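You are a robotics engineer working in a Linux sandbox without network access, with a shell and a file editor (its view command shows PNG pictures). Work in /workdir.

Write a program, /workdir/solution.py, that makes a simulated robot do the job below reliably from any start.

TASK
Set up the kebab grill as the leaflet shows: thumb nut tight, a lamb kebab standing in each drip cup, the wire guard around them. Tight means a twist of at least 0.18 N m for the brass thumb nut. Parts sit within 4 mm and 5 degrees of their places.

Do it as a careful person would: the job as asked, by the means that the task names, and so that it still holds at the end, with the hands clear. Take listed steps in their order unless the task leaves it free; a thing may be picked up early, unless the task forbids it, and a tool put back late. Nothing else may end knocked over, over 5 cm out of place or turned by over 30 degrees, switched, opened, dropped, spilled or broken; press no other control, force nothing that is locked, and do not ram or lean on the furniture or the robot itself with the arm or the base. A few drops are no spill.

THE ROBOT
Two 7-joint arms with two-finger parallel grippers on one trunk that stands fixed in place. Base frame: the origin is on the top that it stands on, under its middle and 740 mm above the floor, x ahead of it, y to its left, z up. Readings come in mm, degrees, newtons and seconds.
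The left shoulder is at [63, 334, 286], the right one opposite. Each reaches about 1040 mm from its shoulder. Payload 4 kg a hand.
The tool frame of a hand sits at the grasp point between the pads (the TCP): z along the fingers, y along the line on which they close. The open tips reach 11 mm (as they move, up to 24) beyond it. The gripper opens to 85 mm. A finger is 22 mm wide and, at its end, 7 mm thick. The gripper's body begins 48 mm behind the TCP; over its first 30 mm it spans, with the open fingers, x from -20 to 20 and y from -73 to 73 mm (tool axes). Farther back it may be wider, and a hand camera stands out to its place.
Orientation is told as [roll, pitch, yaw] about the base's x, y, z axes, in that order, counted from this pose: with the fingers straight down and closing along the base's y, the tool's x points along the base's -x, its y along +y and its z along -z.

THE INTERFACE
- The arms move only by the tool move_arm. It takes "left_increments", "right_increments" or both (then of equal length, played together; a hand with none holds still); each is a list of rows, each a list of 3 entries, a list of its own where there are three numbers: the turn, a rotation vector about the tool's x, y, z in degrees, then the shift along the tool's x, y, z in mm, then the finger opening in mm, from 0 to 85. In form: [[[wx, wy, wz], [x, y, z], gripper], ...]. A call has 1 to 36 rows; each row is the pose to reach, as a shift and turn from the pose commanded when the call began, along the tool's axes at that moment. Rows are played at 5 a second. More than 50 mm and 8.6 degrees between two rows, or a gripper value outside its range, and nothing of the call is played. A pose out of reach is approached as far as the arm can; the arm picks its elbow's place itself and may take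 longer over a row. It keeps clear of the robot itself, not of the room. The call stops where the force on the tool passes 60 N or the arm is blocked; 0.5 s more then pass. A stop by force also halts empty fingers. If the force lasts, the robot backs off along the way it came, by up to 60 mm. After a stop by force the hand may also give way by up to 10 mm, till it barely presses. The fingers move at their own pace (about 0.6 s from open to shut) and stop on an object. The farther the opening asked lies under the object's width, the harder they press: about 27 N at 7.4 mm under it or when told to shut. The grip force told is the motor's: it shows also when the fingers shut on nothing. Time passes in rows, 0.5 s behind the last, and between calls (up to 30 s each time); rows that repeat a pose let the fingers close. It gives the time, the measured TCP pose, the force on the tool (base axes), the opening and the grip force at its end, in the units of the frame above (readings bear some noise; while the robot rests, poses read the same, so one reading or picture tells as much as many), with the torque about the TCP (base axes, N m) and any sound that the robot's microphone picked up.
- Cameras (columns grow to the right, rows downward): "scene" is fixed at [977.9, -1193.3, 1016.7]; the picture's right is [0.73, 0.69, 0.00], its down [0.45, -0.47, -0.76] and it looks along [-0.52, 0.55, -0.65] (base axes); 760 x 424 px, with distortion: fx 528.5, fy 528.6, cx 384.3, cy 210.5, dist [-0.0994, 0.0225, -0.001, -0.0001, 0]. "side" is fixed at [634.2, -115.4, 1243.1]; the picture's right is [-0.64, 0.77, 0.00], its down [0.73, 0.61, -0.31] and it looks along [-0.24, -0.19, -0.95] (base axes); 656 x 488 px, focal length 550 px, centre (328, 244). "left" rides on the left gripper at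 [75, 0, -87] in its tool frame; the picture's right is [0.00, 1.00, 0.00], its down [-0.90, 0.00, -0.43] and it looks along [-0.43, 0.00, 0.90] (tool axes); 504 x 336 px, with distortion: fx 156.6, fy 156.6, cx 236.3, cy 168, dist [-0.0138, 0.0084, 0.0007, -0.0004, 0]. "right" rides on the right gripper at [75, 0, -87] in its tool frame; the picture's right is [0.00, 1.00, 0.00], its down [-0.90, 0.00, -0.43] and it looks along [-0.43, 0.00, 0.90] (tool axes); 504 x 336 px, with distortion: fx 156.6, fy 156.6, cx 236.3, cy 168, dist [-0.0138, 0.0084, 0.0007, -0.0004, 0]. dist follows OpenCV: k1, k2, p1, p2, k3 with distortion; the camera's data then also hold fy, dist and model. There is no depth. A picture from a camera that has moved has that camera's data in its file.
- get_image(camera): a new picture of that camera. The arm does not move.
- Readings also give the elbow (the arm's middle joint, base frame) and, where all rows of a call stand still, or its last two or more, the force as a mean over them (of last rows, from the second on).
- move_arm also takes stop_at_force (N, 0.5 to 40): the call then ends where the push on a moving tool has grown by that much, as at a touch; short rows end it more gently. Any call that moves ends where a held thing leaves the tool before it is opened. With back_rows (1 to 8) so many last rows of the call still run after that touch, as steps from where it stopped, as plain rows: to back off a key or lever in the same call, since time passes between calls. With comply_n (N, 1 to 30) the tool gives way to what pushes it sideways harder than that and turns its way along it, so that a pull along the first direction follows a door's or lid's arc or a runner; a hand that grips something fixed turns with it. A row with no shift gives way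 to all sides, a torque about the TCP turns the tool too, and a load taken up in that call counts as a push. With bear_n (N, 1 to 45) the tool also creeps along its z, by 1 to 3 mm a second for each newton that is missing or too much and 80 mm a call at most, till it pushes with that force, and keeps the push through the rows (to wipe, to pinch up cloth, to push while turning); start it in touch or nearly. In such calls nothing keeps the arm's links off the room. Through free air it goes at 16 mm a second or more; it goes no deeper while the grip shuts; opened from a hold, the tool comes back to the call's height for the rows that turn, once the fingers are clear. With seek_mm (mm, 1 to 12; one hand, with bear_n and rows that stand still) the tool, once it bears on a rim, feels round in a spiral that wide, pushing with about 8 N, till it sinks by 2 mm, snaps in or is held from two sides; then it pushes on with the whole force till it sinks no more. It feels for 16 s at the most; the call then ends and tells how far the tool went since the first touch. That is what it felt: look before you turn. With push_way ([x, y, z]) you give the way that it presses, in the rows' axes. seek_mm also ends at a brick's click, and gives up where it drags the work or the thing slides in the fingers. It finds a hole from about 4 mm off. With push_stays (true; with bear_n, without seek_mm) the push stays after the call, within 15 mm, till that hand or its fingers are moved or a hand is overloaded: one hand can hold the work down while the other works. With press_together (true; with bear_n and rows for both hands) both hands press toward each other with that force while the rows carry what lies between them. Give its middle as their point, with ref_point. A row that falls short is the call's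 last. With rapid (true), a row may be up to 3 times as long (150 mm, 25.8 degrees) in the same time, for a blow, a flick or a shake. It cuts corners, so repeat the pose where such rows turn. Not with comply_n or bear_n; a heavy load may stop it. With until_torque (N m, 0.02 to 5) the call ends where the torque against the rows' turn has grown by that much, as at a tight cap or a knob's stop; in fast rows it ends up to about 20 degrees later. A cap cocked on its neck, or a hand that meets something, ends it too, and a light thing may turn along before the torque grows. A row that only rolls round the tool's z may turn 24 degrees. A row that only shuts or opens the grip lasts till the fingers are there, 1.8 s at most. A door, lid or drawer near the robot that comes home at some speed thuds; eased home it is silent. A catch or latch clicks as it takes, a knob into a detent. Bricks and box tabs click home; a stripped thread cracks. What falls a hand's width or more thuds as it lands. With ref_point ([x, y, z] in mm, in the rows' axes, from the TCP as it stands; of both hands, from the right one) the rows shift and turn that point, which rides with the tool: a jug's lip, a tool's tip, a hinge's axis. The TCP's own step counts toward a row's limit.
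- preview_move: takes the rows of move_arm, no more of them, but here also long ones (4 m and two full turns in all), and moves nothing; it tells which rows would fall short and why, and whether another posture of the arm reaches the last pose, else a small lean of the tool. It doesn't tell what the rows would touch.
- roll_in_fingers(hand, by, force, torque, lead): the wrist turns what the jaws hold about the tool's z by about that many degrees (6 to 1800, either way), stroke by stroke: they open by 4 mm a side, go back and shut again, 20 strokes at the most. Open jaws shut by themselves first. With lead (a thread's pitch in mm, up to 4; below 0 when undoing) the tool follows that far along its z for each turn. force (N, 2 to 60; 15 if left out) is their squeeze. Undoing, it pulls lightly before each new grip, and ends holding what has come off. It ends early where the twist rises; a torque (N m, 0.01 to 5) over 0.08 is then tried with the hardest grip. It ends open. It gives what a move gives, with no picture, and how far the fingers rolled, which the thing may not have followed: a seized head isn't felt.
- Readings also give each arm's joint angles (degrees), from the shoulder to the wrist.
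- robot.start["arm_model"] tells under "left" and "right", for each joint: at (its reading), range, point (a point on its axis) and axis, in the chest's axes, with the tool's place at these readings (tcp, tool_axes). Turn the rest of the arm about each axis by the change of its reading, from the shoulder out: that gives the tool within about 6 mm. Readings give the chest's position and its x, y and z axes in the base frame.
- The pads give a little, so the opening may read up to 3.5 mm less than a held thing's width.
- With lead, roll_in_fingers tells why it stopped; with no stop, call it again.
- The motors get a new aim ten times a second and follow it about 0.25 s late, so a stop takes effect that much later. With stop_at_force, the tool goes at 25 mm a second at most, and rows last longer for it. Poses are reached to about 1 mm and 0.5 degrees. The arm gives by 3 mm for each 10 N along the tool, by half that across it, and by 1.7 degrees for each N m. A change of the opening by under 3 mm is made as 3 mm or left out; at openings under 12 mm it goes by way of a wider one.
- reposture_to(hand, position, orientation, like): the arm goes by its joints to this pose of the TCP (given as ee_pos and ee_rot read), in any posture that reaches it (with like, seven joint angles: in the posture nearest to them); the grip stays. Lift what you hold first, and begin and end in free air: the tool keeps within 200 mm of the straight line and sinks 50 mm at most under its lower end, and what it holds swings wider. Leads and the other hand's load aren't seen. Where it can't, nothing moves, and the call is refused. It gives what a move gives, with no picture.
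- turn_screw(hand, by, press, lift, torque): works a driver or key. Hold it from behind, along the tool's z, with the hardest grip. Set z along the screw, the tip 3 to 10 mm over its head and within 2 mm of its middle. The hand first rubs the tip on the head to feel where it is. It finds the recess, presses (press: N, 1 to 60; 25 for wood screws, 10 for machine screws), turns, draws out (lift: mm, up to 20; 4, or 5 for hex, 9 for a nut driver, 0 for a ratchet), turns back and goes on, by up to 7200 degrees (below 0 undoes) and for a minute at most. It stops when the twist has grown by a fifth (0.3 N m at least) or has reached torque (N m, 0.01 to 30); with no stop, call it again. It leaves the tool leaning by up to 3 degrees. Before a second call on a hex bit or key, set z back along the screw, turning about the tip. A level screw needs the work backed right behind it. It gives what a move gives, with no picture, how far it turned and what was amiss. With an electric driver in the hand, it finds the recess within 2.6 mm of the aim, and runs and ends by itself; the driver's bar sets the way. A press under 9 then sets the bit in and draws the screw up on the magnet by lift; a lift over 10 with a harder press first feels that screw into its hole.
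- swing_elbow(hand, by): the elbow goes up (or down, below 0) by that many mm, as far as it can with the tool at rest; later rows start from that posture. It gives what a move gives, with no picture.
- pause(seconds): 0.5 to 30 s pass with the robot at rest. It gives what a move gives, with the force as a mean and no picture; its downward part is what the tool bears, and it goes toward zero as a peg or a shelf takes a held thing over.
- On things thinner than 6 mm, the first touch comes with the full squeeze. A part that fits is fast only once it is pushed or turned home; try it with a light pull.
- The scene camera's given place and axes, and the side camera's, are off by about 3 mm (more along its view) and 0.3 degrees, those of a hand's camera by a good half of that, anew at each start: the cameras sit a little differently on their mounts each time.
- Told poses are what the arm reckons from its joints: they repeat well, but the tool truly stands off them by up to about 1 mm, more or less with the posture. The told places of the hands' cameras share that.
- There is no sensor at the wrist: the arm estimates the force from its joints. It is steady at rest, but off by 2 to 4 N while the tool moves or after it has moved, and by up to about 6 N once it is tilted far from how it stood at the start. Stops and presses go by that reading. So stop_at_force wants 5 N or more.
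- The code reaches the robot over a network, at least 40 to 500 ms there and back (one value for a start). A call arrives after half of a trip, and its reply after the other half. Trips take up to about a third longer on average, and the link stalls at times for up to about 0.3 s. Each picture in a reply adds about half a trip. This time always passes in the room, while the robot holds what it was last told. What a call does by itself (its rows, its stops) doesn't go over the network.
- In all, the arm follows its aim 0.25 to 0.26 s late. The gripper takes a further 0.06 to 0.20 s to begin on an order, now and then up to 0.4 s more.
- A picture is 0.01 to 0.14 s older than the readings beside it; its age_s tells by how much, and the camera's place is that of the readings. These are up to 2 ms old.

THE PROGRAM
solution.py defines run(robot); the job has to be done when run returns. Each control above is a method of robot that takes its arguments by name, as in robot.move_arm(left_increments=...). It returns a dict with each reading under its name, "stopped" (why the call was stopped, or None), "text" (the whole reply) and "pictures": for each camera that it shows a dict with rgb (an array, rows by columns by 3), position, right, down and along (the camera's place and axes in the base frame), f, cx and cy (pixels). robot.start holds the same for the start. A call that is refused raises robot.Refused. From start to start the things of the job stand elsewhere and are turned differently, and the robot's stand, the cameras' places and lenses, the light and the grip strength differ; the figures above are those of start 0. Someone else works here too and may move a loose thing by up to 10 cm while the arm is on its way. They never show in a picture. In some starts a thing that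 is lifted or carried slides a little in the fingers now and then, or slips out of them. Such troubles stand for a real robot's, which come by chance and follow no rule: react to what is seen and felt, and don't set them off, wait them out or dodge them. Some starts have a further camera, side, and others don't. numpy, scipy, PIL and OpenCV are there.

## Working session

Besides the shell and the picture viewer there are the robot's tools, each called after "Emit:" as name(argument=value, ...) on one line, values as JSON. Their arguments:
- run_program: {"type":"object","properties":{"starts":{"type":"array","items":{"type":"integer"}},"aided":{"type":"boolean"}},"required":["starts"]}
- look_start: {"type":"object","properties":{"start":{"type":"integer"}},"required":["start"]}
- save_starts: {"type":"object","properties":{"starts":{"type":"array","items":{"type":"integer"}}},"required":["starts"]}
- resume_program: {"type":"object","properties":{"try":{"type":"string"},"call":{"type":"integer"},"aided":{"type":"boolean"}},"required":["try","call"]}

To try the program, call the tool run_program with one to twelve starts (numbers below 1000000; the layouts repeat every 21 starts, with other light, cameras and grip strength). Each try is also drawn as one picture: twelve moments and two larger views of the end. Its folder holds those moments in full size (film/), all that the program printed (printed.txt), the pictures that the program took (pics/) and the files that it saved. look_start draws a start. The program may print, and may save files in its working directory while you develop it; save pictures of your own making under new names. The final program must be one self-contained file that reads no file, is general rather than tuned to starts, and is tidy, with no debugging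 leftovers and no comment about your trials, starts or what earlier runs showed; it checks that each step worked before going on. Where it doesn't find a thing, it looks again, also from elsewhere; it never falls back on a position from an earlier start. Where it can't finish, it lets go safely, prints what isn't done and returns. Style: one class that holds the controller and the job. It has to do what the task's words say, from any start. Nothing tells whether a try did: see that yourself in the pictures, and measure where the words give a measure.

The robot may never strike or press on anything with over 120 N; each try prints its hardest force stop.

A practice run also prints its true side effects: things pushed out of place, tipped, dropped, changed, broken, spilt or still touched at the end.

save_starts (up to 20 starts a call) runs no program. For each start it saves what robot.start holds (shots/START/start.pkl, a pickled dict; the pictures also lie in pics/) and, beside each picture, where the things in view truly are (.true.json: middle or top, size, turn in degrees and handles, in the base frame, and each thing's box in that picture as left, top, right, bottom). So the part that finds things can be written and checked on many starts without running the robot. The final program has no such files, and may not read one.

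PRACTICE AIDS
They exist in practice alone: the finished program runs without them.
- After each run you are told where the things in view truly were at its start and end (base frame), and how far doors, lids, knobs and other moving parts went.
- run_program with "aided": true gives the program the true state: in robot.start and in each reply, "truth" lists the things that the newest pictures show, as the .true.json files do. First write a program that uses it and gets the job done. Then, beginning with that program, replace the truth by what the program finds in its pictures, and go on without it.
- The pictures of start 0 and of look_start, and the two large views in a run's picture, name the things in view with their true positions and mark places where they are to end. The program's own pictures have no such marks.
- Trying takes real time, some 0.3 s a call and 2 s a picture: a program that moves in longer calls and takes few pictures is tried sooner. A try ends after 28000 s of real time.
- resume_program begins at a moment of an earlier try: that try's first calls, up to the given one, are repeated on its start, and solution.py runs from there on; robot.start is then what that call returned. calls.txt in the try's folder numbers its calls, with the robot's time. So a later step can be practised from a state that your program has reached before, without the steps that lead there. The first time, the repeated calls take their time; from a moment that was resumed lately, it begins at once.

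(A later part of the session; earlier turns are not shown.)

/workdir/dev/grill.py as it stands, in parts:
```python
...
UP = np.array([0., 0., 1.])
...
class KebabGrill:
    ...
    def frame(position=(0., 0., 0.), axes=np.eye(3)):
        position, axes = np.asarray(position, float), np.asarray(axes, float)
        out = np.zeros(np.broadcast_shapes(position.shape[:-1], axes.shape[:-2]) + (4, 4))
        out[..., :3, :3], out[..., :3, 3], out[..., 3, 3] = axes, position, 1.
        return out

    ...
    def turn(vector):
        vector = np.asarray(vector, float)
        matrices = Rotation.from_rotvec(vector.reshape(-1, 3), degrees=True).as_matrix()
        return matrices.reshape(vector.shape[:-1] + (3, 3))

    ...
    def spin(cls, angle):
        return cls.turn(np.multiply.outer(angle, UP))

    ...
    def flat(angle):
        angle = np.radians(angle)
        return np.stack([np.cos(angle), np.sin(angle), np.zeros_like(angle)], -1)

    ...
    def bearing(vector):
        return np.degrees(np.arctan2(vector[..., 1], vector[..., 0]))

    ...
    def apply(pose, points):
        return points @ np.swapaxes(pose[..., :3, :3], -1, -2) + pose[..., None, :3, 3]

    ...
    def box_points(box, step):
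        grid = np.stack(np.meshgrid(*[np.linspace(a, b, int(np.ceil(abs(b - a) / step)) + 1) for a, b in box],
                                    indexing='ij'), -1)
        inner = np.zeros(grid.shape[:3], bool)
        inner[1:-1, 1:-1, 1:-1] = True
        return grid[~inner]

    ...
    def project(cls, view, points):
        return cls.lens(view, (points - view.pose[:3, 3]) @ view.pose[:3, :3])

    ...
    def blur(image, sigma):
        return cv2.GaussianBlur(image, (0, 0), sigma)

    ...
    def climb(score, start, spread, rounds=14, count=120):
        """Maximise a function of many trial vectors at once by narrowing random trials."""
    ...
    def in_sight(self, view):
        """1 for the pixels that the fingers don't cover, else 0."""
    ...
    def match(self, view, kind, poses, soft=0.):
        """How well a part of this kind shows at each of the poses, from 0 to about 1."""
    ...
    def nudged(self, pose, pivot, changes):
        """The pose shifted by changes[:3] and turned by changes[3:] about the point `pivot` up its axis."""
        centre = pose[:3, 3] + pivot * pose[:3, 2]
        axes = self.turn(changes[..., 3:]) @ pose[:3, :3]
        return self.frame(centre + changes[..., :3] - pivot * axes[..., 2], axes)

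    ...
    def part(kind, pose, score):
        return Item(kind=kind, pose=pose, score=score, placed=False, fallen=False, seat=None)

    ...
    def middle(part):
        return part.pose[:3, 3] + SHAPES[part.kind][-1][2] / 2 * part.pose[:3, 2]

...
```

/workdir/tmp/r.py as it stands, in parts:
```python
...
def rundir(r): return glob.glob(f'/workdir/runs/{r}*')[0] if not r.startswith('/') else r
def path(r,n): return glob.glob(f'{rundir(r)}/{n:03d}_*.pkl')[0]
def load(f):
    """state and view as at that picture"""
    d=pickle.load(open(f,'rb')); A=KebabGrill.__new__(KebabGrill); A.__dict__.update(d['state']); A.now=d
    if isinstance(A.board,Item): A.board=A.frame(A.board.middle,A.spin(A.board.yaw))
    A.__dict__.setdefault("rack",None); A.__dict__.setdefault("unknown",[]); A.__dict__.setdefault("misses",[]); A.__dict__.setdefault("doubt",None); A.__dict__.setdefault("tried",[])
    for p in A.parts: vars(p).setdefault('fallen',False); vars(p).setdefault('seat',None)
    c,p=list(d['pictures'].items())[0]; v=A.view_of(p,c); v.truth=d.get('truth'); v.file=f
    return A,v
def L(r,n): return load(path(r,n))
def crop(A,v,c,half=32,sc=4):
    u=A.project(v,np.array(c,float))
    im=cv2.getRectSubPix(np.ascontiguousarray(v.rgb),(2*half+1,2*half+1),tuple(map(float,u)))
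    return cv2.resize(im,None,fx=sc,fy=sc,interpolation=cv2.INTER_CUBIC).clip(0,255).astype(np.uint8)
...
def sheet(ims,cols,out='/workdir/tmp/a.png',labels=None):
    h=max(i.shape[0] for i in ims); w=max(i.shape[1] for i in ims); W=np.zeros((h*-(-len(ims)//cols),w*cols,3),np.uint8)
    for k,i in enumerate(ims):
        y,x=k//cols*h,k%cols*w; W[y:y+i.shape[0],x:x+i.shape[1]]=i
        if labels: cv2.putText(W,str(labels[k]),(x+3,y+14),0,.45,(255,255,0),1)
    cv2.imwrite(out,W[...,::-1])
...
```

View /workdir/tmp/a.png

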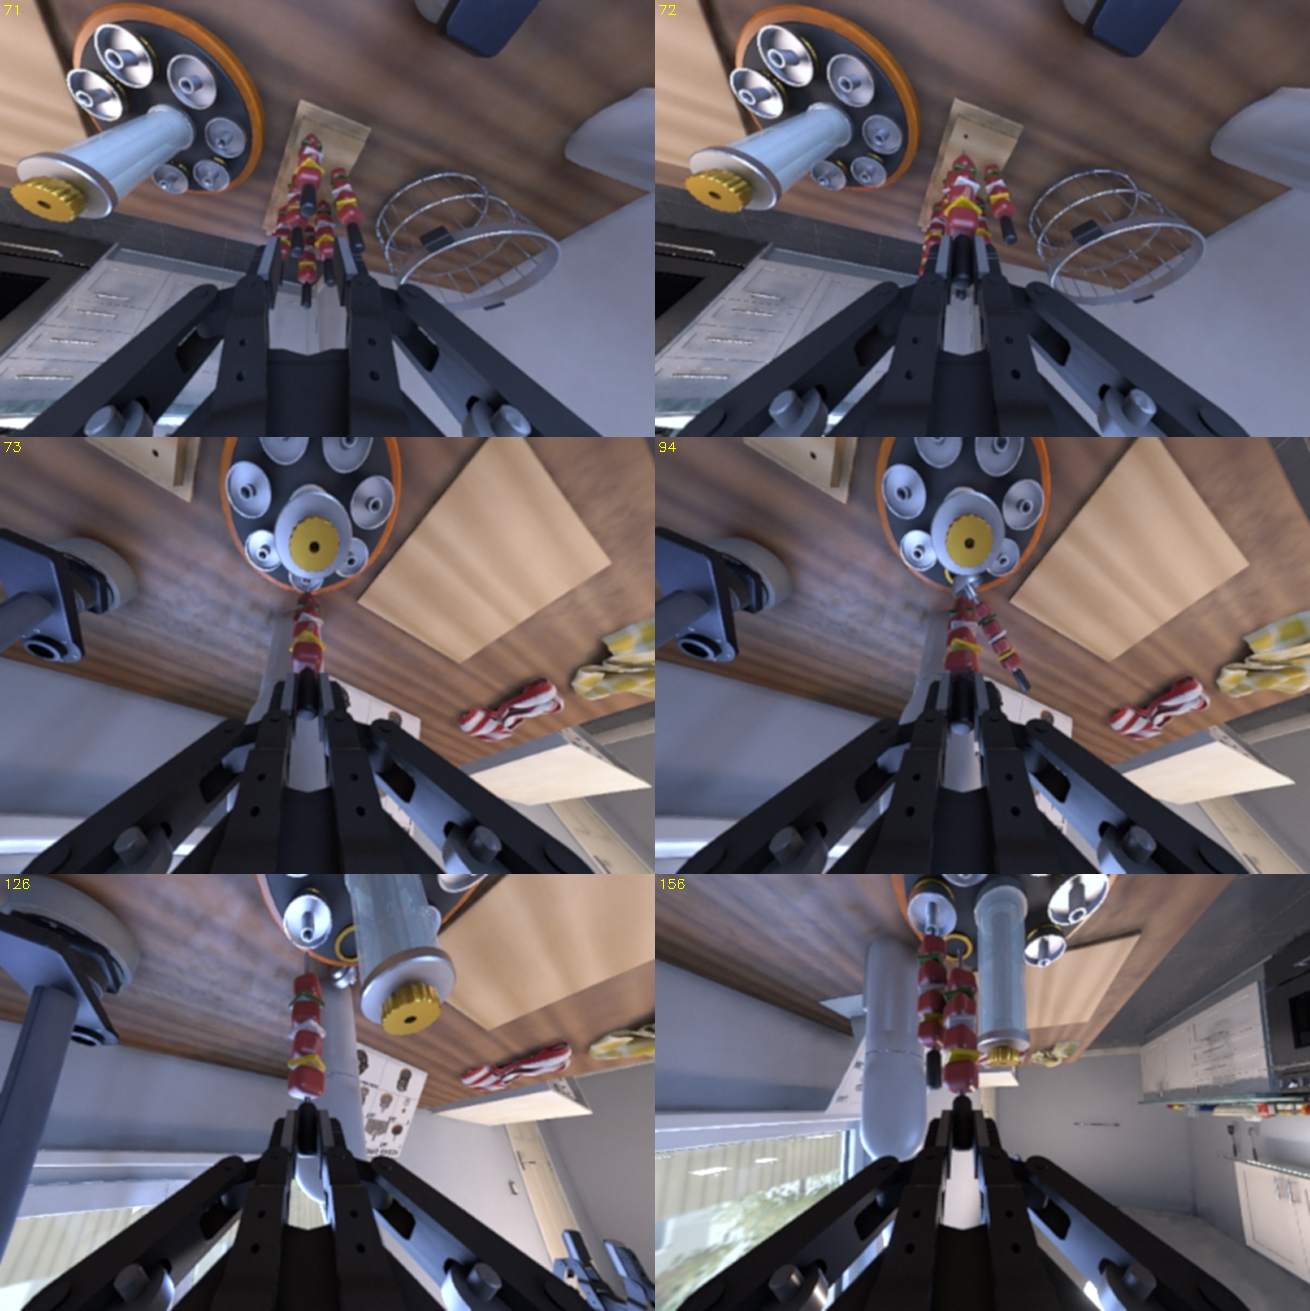

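```bash
cd /workdir/tmp; cat > k7.py <<'E'
from r import *
import os
ims=[];lab=[]
for s in (0,1,2,3,4,6,7,8,9,12,18):
    r='036_start%d'%s
    fs=[f for f in sorted(glob.glob(rundir(r)+'/*_find_tip_kebab.pkl'))]
    n=int(os.path.basename(fs[len(fs)//3])[:3])
    for m in (n,n+1):
        A,v=L(r,m)
        if A.load[v.camera] is None: continue
        cx=int(v.centre[0]); im=v.rgb[100:245,cx-18:cx+19]
        ims.append(cv2.resize((255*(im/255)**.7).clip(0,255).astype(np.uint8),None,fx=4,fy=4,interpolation=cv2.INTER_CUBIC)); lab.append(f'{s}:{m} {np.degrees(np.arccos(-A.load[v.camera].hold[2,2])):.0f}')
sheet(ims,11,labels=lab)
E
python k7.py
```

```text
(no output)
```

View /workdir/tmp/a.png

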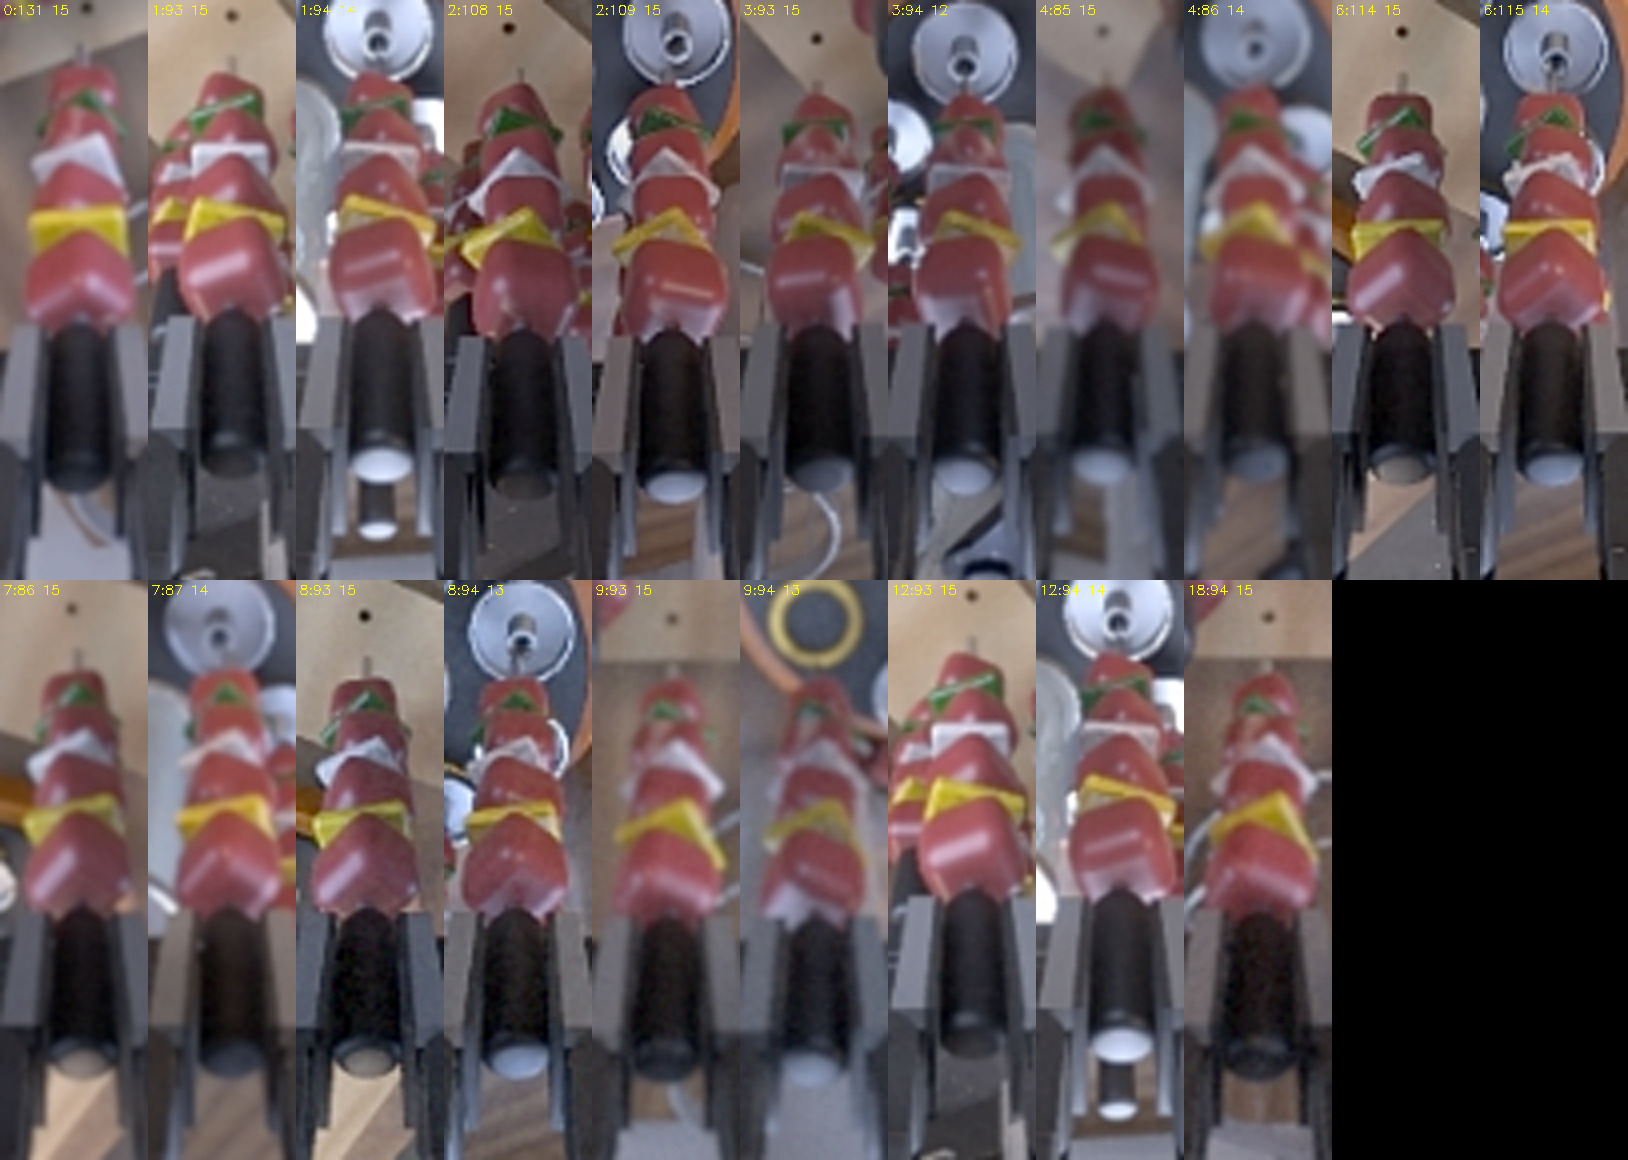

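```bash
cd /workdir/tmp; cat > m1.py <<'E'
from r import *
import os
data=[]
for d in sorted(glob.glob('/workdir/runs/03[2-6]*')):
    for f in sorted(glob.glob(d+'/*_kebab.pkl')):
        if not ('insert' in f or 'find_tip' in f): continue
        A,v=load(f); part=A.load[v.camera]
        if part is None or part.kind!='kebab': continue
        P=v.tool@part.hold; c=P[:3,3]+90*P[:3,2]; t=None
        if v.truth:
            ts=[t for t in v.truth if t['name']=='lamb kebab']
            if ts:
                t=min(ts,key=lambda t:np.linalg.norm(t['centre']-c))
                if np.linalg.norm(t['centre']-c)>40: t=None
        v.truth=None; v.rgb=v.rgb.astype(np.uint8)
        data.append(Item(name=os.path.basename(d)[:3]+'_'+d.split('start')[1]+':'+os.path.basename(f)[:3],kind='tip' if 'find_tip' in f else 'ins',v=v,hold=part.hold,grip=part.grip,t=t,hole=getattr(part,'hole',None)))
print(len(data),sum(d.t is not None for d in data))
pickle.dump(data,open('held.pkl','wb'))
for d in data[-30:]: print(d.name,d.kind,d.t)
E
python m1.py | cut -c1-220; ls -la held.pkl
```

```text
Traceback (most recent call last):
  File "/workdir/tmp/m1.py", line 16, in <module>
    data.append(Item(name=os.path.basename(d)[:3]+'_'+d.split('start')[1]+':'+os.path.basename(f)[:3],kind='tip' if 'find_tip' in f else 'ins',v=v,hold=part.hold,grip=part.grip,t=t,hole=getattr(part,'hole',None)))
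                                                                                                                                                                       ^^^^^^^^^
AttributeError: 'types.SimpleNamespace' object has no attribute 'grip'
ls: cannot access 'held.pkl': No such file or directory
```

```bash
cd /workdir/tmp; cat > k7.py <<'E'
from r import *
import os
ims=[];lab=[]
for r,n in [('036_start0',126),('036_start0',156),('036_start0',125),('036_start0',115),('036_start0',155)]:
    A,v=L(r,n)
    p=A.load[v.camera]
    c=(v.tool@p.hold@[0,0,100,1])[:3] if p else min((A.middle(q) for q in A.parts if q.kind=='kebab'),key=lambda m:np.linalg.norm(m-v.tool[:3,3]))
    im=crop(A,v,c,85,4)
    ims.append((255*(im/255)**.7).astype(np.uint8)); lab.append(n)
sheet(ims,3,labels=lab)
E
python k7.py
```

```text
(no output)
```

View /workdir/tmp/a.png

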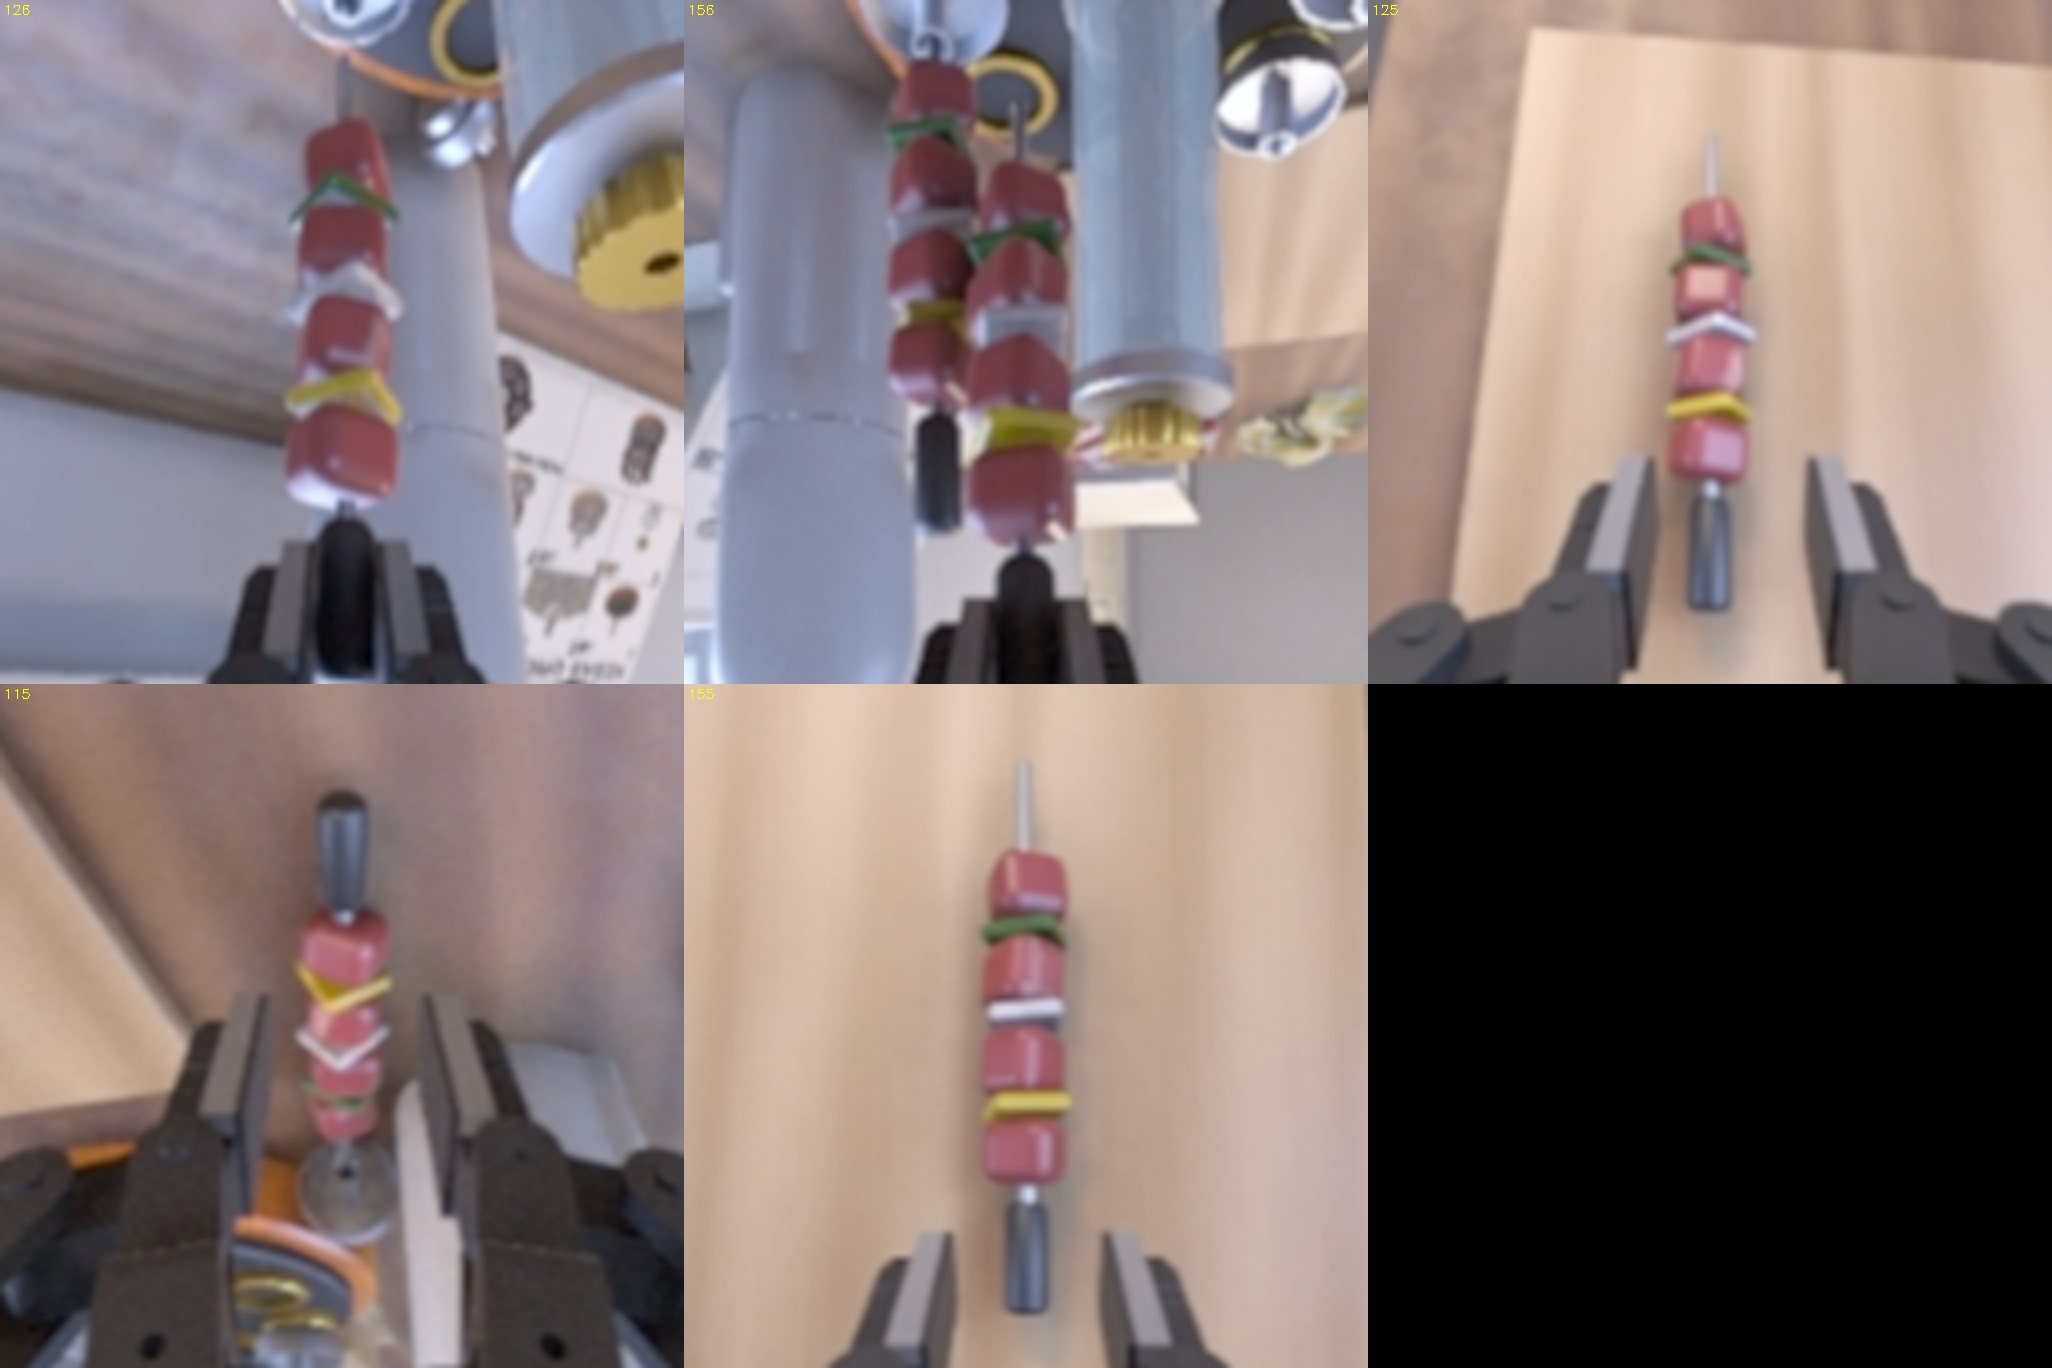

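```bash
cd /workdir/tmp; sed -i 's/grip=part.grip,/grip=getattr(part,"grip",None),/' m1.py; python m1.py | cut -c1-220; ls -la held.pkl
```

```text
258 218
036_8:087 tip {'name': 'lamb kebab', 'centre': [302.0, -77.0, 175.0], 'size': [27.0, 27.0, 180.0], 'yaw': -23.0, 'tilt': 2, 'foot_top_z': [84.0, 266.0]}
036_8:088 ins {'name': 'lamb kebab', 'centre': [183.0, -269.0, 191.0], 'size': [27.0, 27.0, 180.0], 'yaw': -23.0, 'tilt': 0, 'foot_top_z': [101.0, 281.0]}
036_8:093 tip None
036_8:094 ins None
036_8:099 tip {'name': 'lamb kebab', 'centre': [324.0, -134.0, 175.0], 'size': [27.0, 27.0, 180.0], 'yaw': 137.0, 'tilt': 1, 'foot_top_z': [85.0, 265.0]}
036_8:100 ins {'name': 'lamb kebab', 'centre': [230.0, -232.0, 192.0], 'size': [27.0, 27.0, 180.0], 'yaw': -34.0, 'tilt': 0, 'foot_top_z': [101.0, 282.0]}
036_8:105 tip {'name': 'lamb kebab', 'centre': [361.0, -85.0, 157.0], 'size': [27.0, 27.0, 180.0], 'yaw': -79.0, 'tilt': 2, 'foot_top_z': [66.0, 248.0]}
036_8:106 ins {'name': 'lamb kebab', 'centre': [288.0, -352.0, 176.0], 'size': [27.0, 27.0, 180.0], 'yaw': 151.0, 'tilt': 1, 'foot_top_z': [85.0, 266.0]}
036_8:107 ins {'name': 'lamb kebab', 'centre': [285.0, -352.0, 177.0], 'size': [27.0, 27.0, 180.0], 'yaw': 152.0, 'tilt': 1, 'foot_top_z': [87.0, 267.0]}
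036_8:108 ins {'name': 'lamb kebab', 'centre': [285.0, -353.0, 179.0], 'size': [27.0, 27.0, 180.0], 'yaw': 151.0, 'tilt': 1, 'foot_top_z': [89.0, 269.0]}
036_8:117 tip {'name': 'lamb kebab', 'centre': [363.0, -86.0, 175.0], 'size': [27.0, 27.0, 180.0], 'yaw': -77.0, 'tilt': 3, 'foot_top_z': [84.0, 266.0]}
036_8:118 ins {'name': 'lamb kebab', 'centre': [283.0, -251.0, 193.0], 'size': [27.0, 27.0, 180.0], 'yaw': 33.0, 'tilt': 4, 'foot_top_z': [102.0, 284.0]}
036_8:137 ins {'name': 'lamb kebab', 'centre': [289.0, -245.0, 192.0], 'size': [27.0, 27.0, 180.0], 'yaw': -172.0, 'tilt': 1, 'foot_top_z': [102.0, 282.0]}
036_8:138 ins {'name': 'lamb kebab', 'centre': [290.0, -243.0, 193.0], 'size': [27.0, 27.0, 180.0], 'yaw': -170.0, 'tilt': 3, 'foot_top_z': [102.0, 284.0]}
036_8:151 tip {'name': 'lamb kebab', 'centre': [383.0, -132.0, 175.0], 'size': [27.0, 27.0, 180.0], 'yaw': 87.0, 'tilt': 1, 'foot_top_z': [84.0, 265.0]}
036_8:152 ins {'name': 'lamb kebab', 'centre': [287.0, -247.0, 192.0], 'size': [27.0, 27.0, 180.0], 'yaw': 87.0, 'tilt': 0, 'foot_top_z': [102.0, 283.0]}
036_9:072 tip {'name': 'lamb kebab', 'centre': [208.0, -135.0, 175.0], 'size': [27.0, 27.0, 180.0], 'yaw': -120.0, 'tilt': 1, 'foot_top_z': [85.0, 265.0]}
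036_9:073 ins {'name': 'lamb kebab', 'centre': [182.0, -337.0, 192.0], 'size': [27.0, 27.0, 180.0], 'yaw': -152.0, 'tilt': 1, 'foot_top_z': [102.0, 283.0]}
036_9:078 tip None
036_9:079 ins None
036_9:093 tip {'name': 'lamb kebab', 'centre': [356.0, -82.0, 175.0], 'size': [27.0, 27.0, 180.0], 'yaw': -70.0, 'tilt': 2, 'foot_top_z': [85.0, 266.0]}
036_9:094 ins {'name': 'lamb kebab', 'centre': [183.0, -279.0, 193.0], 'size': [27.0, 27.0, 180.0], 'yaw': 49.0, 'tilt': 1, 'foot_top_z': [102.0, 283.0]}
036_9:095 ins {'name': 'lamb kebab', 'centre': [181.0, -279.0, 193.0], 'size': [27.0, 27.0, 180.0], 'yaw': 49.0, 'tilt': 1, 'foot_top_z': [103.0, 283.0]}
036_9:096 ins {'name': 'lamb kebab', 'centre': [181.0, -279.0, 194.0], 'size': [27.0, 27.0, 180.0], 'yaw': 49.0, 'tilt': 1, 'foot_top_z': [103.0, 284.0]}
036_9:121 tip {'name': 'lamb kebab', 'centre': [298.0, -77.0, 175.0], 'size': [27.0, 27.0, 180.0], 'yaw': -20.0, 'tilt': 2, 'foot_top_z': [85.0, 265.0]}
036_9:122 ins {'name': 'lamb kebab', 'centre': [226.0, -377.0, 192.0], 'size': [27.0, 27.0, 180.0], 'yaw': 169.0, 'tilt': 1, 'foot_top_z': [102.0, 283.0]}
036_9:127 tip {'name': 'lamb kebab', 'centre': [382.0, -126.0, 174.0], 'size': [27.0, 27.0, 180.0], 'yaw': 90.0, 'tilt': 1, 'foot_top_z': [84.0, 265.0]}
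036_9:128 ins {'name': 'lamb kebab', 'centre': [234.0, -241.0, 189.0], 'size': [27.0, 27.0, 180.0], 'yaw': 88.0, 'tilt': 1, 'foot_top_z': [99.0, 279.0]}
036_9:133 tip {'name': 'lamb kebab', 'centre': [320.0, -137.0, 174.0], 'size': [27.0, 27.0, 180.0], 'yaw': 142.0, 'tilt': 2, 'foot_top_z': [84.0, 265.0]}
036_9:134 ins {'name': 'lamb kebab', 'centre': [288.0, -366.0, 193.0], 'size': [27.0, 27.0, 180.0], 'yaw': 130.0, 'tilt': 3, 'foot_top_z': [102.0, 284.0]}
-rw-r--r-- 1 agent agent 131433950 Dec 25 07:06 held.pkl
```

```bash
cd /workdir/tmp; cat > m2.py <<'E'
from r import *
K=KebabGrill; A=K.__new__(K)
SS=3
# z, half width x, half width y, half height, twist, tiltx, tilty
M0=np.array([[46,10,10,10,0,0,0],[60.5,11.5,11.5,1.7,0,0,0],[75,10,10,10,0,0,0],[89.5,11.5,11.5,1.7,0,0,0],[104,10,10,10,0,0,0],[118.5,11.5,11.5,1.7,0,0,0],[133,10,10,10,0,0,0]],float)
COL=np.zeros((256,2),np.float32); COL[1:8]=[(1,0),(-.7,.5),(1,0),(0,0),(1,0),(.1,1.),(1,0)]
CORN=np.array(list(itertools.product((-1,1),repeat=3)),float)
DIRS=np.r_[np.eye(3),(1-np.eye(3))/2**.5]
def shape(M,R=3.5):
    out=[]
    for k,m in enumerate(M):
        r=R if k%2==0 else .6
        p=(CORN[:,None]*(m[1:4]-r+r*DIRS)).reshape(-1,3)
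        out.append(p@(K.turn([m[5],m[6],0.])@K.spin(m[4])).T+m[0]*UP)
    ring=K.flat(np.arange(0,360,30.))
    out.append(np.vstack([r*ring+z*UP for r,z in ((3.5,HZ),(5.5,HZ+2.5),(6.2,HZ+7),(6.2,180))]))
    return np.array(out)
HZ=146.
def prep(v,pose):
    v.rgb=v.rgb.astype(np.float32)
    px=A.project(v,A.apply(pose,A.box_points([(-30,30),(-20,20),(5,150)],200.)))
    lo=np.maximum(px.min(0).astype(int),0); hi=px.max(0).astype(int)
    R,G,B=np.moveaxis(A.blur(v.rgb,.5),-1,0)
    ch=np.dstack([(R-G)/(R+G+30),.5*(G-B)/(G+B+30)])
    v.maps={}
    for name,(s1,s2) in dict(c=(1.2,5.),f=(.3,1.8)).items():
        m=((A.blur(ch,s1)-A.blur(ch,s2))*A.in_sight(v)[...,None])[lo[1]:hi[1],lo[0]:hi[0]]
        v.maps[name]=np.ascontiguousarray(np.moveaxis(cv2.resize(m,None,fx=SS,fy=SS,interpolation=cv2.INTER_CUBIC),-1,0))
    v.lo=lo
def paint(v,px):
    im=np.zeros(v.maps['f'].shape[1:],np.uint8)
    for k,p in enumerate(px): cv2.fillConvexPoly(im,cv2.convexHull(p),k+1,cv2.LINE_8,3)
    return im
def pix(v,poses,S):
    px=A.project(v,A.apply(poses,S.reshape(-1,3))).reshape(len(poses),len(S),-1,2)
    return np.round(((px-v.lo+.5)*SS-.5)*8).astype(np.int32)
L0,L1=COL[:,0].copy(),COL[:,1].copy()
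def score(v,poses,S,lev='f'):
    m=v.maps[lev]; out=[]
    for px in pix(v,poses,S):
        im=paint(v,px); out.append(np.vdot(cv2.LUT(im,L0),m[0])+np.vdot(cv2.LUT(im,L1),m[1]))
    return np.array(out)/SS**2
def posed(d,t):
    """t: fwd, slide, swing, spin, lateral, lateral swing"""
    P=d.v.tool@d.hold; side=d.v.tool[:3,1]; fw=np.cross(side,P[:3,2]); fw*=np.sign(fw@d.v.tool[:3,0]); t=np.atleast_2d(t)
    Q=A.nudged(P,165.,np.c_[t[:,:1]*fw+t[:,1:2]*P[:3,2]+t[:,4:5]*side,t[:,2:3]*np.cross(fw,P[:3,2])+t[:,5:6]*fw])
    return Q@A.frame(axes=A.spin(t[:,3]))
def overlay(d,t,S,sc=4):
    v=d.v; im=paint(v,pix(v,posed(d,t),S)[0]); h,w=np.array(im.shape)//SS
    rgb=cv2.resize((255*(v.rgb[v.lo[1]:v.lo[1]+h,v.lo[0]:v.lo[0]+w]/255)**.7).astype(np.uint8),None,fx=2*SS,fy=2*SS,interpolation=cv2.INTER_CUBIC)
    im=cv2.resize(im,None,fx=2,fy=2,interpolation=cv2.INTER_NEAREST)
    e=np.zeros(im.shape,bool); e[1:]|=im[1:]!=im[:-1]; e[:,1:]|=im[:,1:]!=im[:,:-1]
    rgb[e]=(0,255,255); return rgb
E
cat > m3.py <<'E'
from m2 import *
data=pickle.load(open('held.pkl','rb'))
use=[]
for d in data:
    if d.t is None: continue
    P=d.v.tool@d.hold; e=d.t['centre']-(P@[0,0,90,1])[:3]
    if np.abs(e).max()<1.3 and P[2,2]>.995 and (d.kind=='ins' or d.grip and d.grip.odd): use.append(d)
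print(len(use))
for d in use:
    P=d.v.tool@d.hold; prep(d.v,P); d.x=np.array([0,0,0,d.t['yaw']-A.bearing(P[:3,0]),0,0.])
M=M0.copy()
for k in range(7):
    sc=[]
    for tw in range(0,90,10):
        M[k,4]=tw; S=shape(M); sc.append(np.mean([score(d.v,posed(d,d.x),S)[0] for d in use]))
    M[k,4]=10*np.argmax(sc); print(k,np.array(sc))
S=shape(M)
pickle.dump((M,[(d.name,d.x) for d in use]),open('model.pkl','wb'))
sheet([overlay(d,d.x,S) for d in use[::len(use)//6][:6]],6)
E
time python m3.py
```

```text
61
0 [18.2 18.2 18.1 18.  17.9 17.9 18.  18.1 18.2]
1 [18.2 18.6 19.2 19.9 20.  19.5 18.8 18.3 18.2]
2 [20.  19.6 19.4 19.4 19.7 20.  20.4 20.6 20.4]
3 [20.6 20.9 21.2 21.  20.6 20.4 20.3 20.2 20.3]
4 [21.2 21.1 21.1 21.4 21.7 22.  22.  21.8 21.4]
5 [22.  22.1 21.5 20.8 20.5 20.4 20.5 20.7 21.4]
6 [22.1 22.2 22.5 22.9 23.2 23.1 22.8 22.4 22.1]
real	0m3.652s
user	0m3.445s
sys	0m0.323s
```

View /workdir/tmp/a.png

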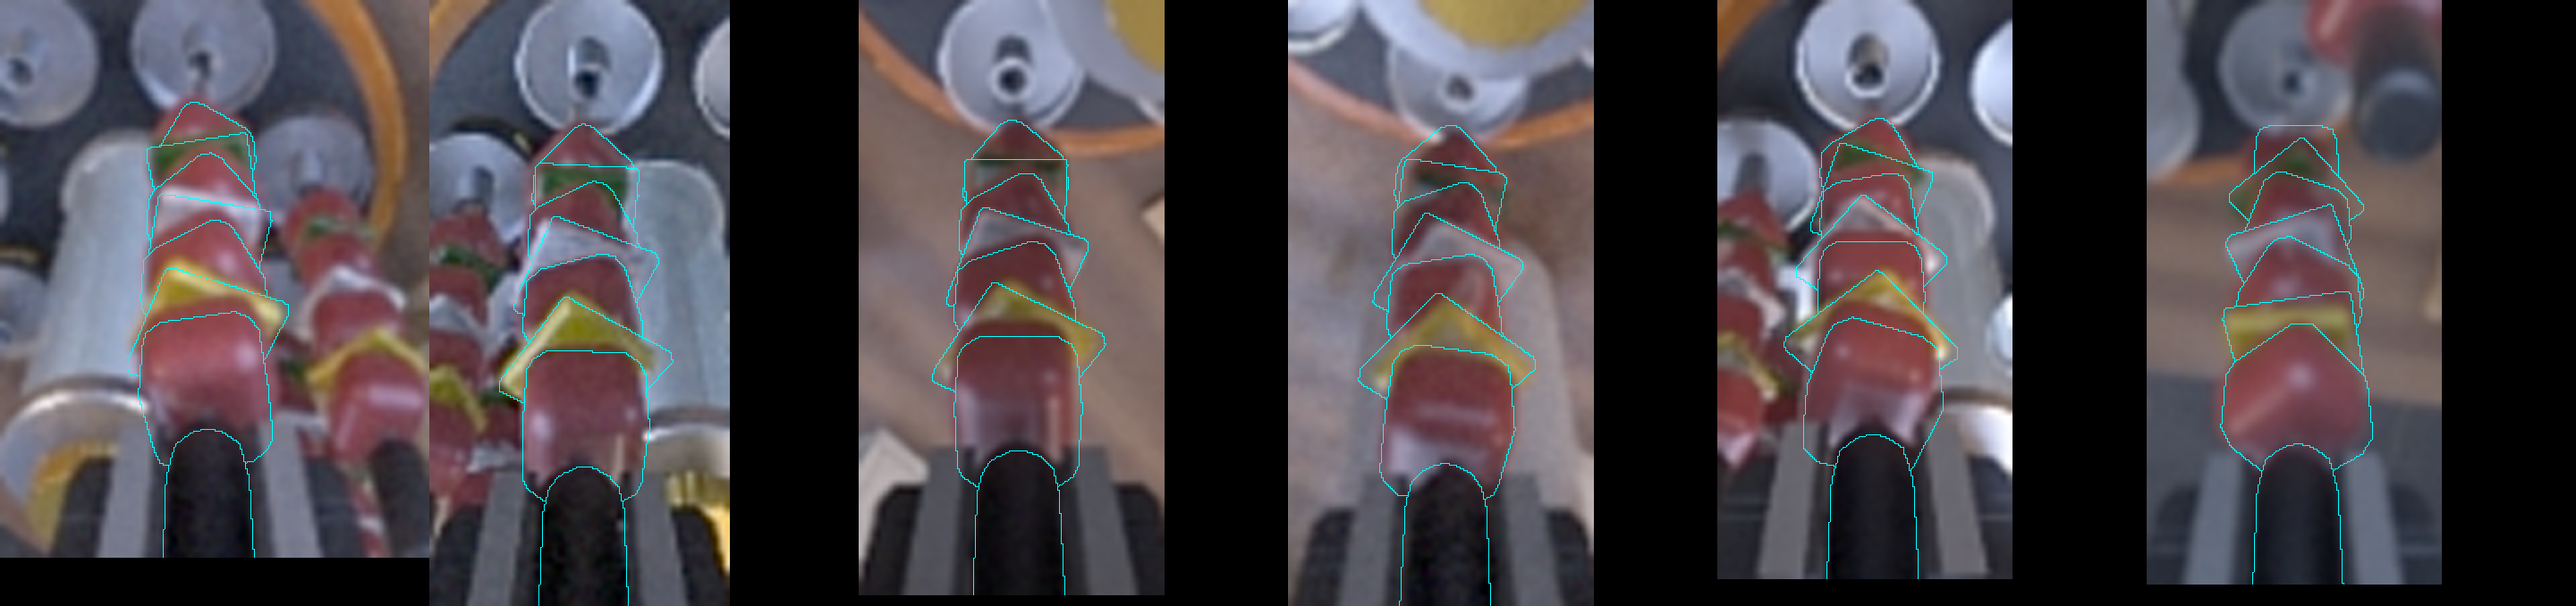

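```bash
cd /workdir/tmp; cat > m4.py <<'E'
from m2 import *
import m2
data=pickle.load(open('held.pkl','rb')); M,xs=pickle.load(open('model.pkl','rb')); xs=dict(xs)
use=[d for d in data if d.name in xs]
for d in use: d.x=xs[d.name]; d.x0=d.x.copy(); d.sp=np.array([.7,.7,.4,2,.6,.4]); d.free=False
odd=[d for d in data if d.grip and d.grip.odd and d.t and d.name not in xs]
for d in odd:
    P=d.v.tool@d.hold; d.x=np.array([0,0,0,d.t['yaw']-A.bearing(P[:3,0]),0,0.]); d.x0=d.x.copy(); d.sp=np.array([2,3,3,3,.6,.4]); d.free=True
odd=[d for d in odd if np.abs(d.t['centre']-(d.v.tool@d.hold@[0,0,90,1])[:3]).max()<6]
print([(d.name,round(d.grip.tilt)) for d in odd])
use+=odd
for d in use: prep(d.v,d.v.tool@d.hold)
def fitall(S):
    for d in use:
        def f(t):
            P=posed(d,t); return score(d.v,P,S)+6*A.match(d.v,'kebab',P,.5)-.08*(((t-d.x0)/d.sp)**2).sum(1)
        d.x,d.s=A.climb(f,d.x,d.sp*.7,6,40)
    dx=np.array([d.x-d.x0 for d in use if not d.free]); print('corr',(dx.mean(0)*10).round(),(dx.std(0)*10).round())
    for d in use:
        if not d.free: d.x-=dx.mean(0)*[1,0,1,1,1,1]
    for d in use: d.P=posed(d,d.x)
R=3.5
def tot(M,R): S=shape(M,R); return sum(score(d.v,d.P,S)[0]*(1+d.free) for d in use)/len(use)
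for d in use: d.P=posed(d,d.x)
for it in range(6):
    cur=tot(M,R)
    for k in range(7):
        for j,st in enumerate([.8,.5,.5,.6,3,3,3]):
            st*=1 if it<3 else .6
            v=[]
            for sg in (-1,1):
                N=M.copy(); N[k,j]+=sg*st; v.append(tot(N,R))
            den=2*cur-v[0]-v[1]
            M[k,j]+=st*np.clip((v[1]-v[0])/2/max(den,1e-3),-1.3,1.3); cur=tot(M,R)
    Rs=[R-.7,R,R+.7]; R=Rs[np.argmax([tot(M,r) for r in Rs])]
    h0=m2.HZ; v=[]
    for h in (-.5,0,.5): m2.HZ=h0+h; v.append(tot(M,R))
    m2.HZ=h0+.5*(np.argmax(v)-1)
    print(it,round(cur,2),R,m2.HZ,flush=True); fitall(shape(M,R))
print(M)
pickle.dump((M,R,m2.HZ),open('model2.pkl','wb'))
S=shape(M,R)
sheet([overlay(d,d.x,S)[:,60:-60] for d in use[:61:15]+odd[::max(1,len(odd)//3)][:3]],8)
E
time python m4.py
```

```text
[('035_19:129', -45), ('035_19:264', 38), ('035_5:155', -38), ('035_5:156', -38), ('036_0:157', 60), ('036_18:200', -38), ('036_8:137', 60), ('036_8:138', 60)]
0 25.44 3.5 146.5
corr [-3. -1. -1.  2.  0.  0.] [7. 4. 3. 8. 5. 3.]
1 30.13 3.5 147.0
corr [-1. -1. -1. -0.  0.  0.] [7. 5. 3. 9. 5. 4.]
2 30.45 3.5 147.5
corr [-0. -2. -1.  1.  0.  0.] [ 7.  5.  3. 10.  5.  4.]
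3 30.59 3.5 148.0
corr [-0. -2. -0.  1.  0.  0.] [ 7.  5.  3. 11.  5.  4.]
4 30.65 3.5 148.0
corr [ 0. -2. -0.  1.  0.  0.] [ 7.  5.  3. 11.  6.  4.]
5 30.69 3.5 148.0
corr [-0. -2. -0.  0.  0.  0.] [ 7.  5.  3. 11.  6.  4.]
[[ 46.9  10.9  10.3  11.   -2.2  -2.8   1.8]
 [ 62.3  11.6  10.6   2.9  37.5  -1.1  -2.9]
 [ 74.7  10.3   9.5  10.3  71.2  -1.6  -5.6]
 [ 89.4  10.7  11.6   2.3  21.5   8.4  -3.3]
 [104.1   9.4  10.4  10.3  55.7   0.3  -1.8]
 [117.9  11.7  10.8   2.3   5.7   7.7  -3.3]
 [131.8  10.3   9.4   9.8  41.3  -0.6  -0.2]]
real	0m47.985s
user	0m47.538s
sys	0m0.612s
```

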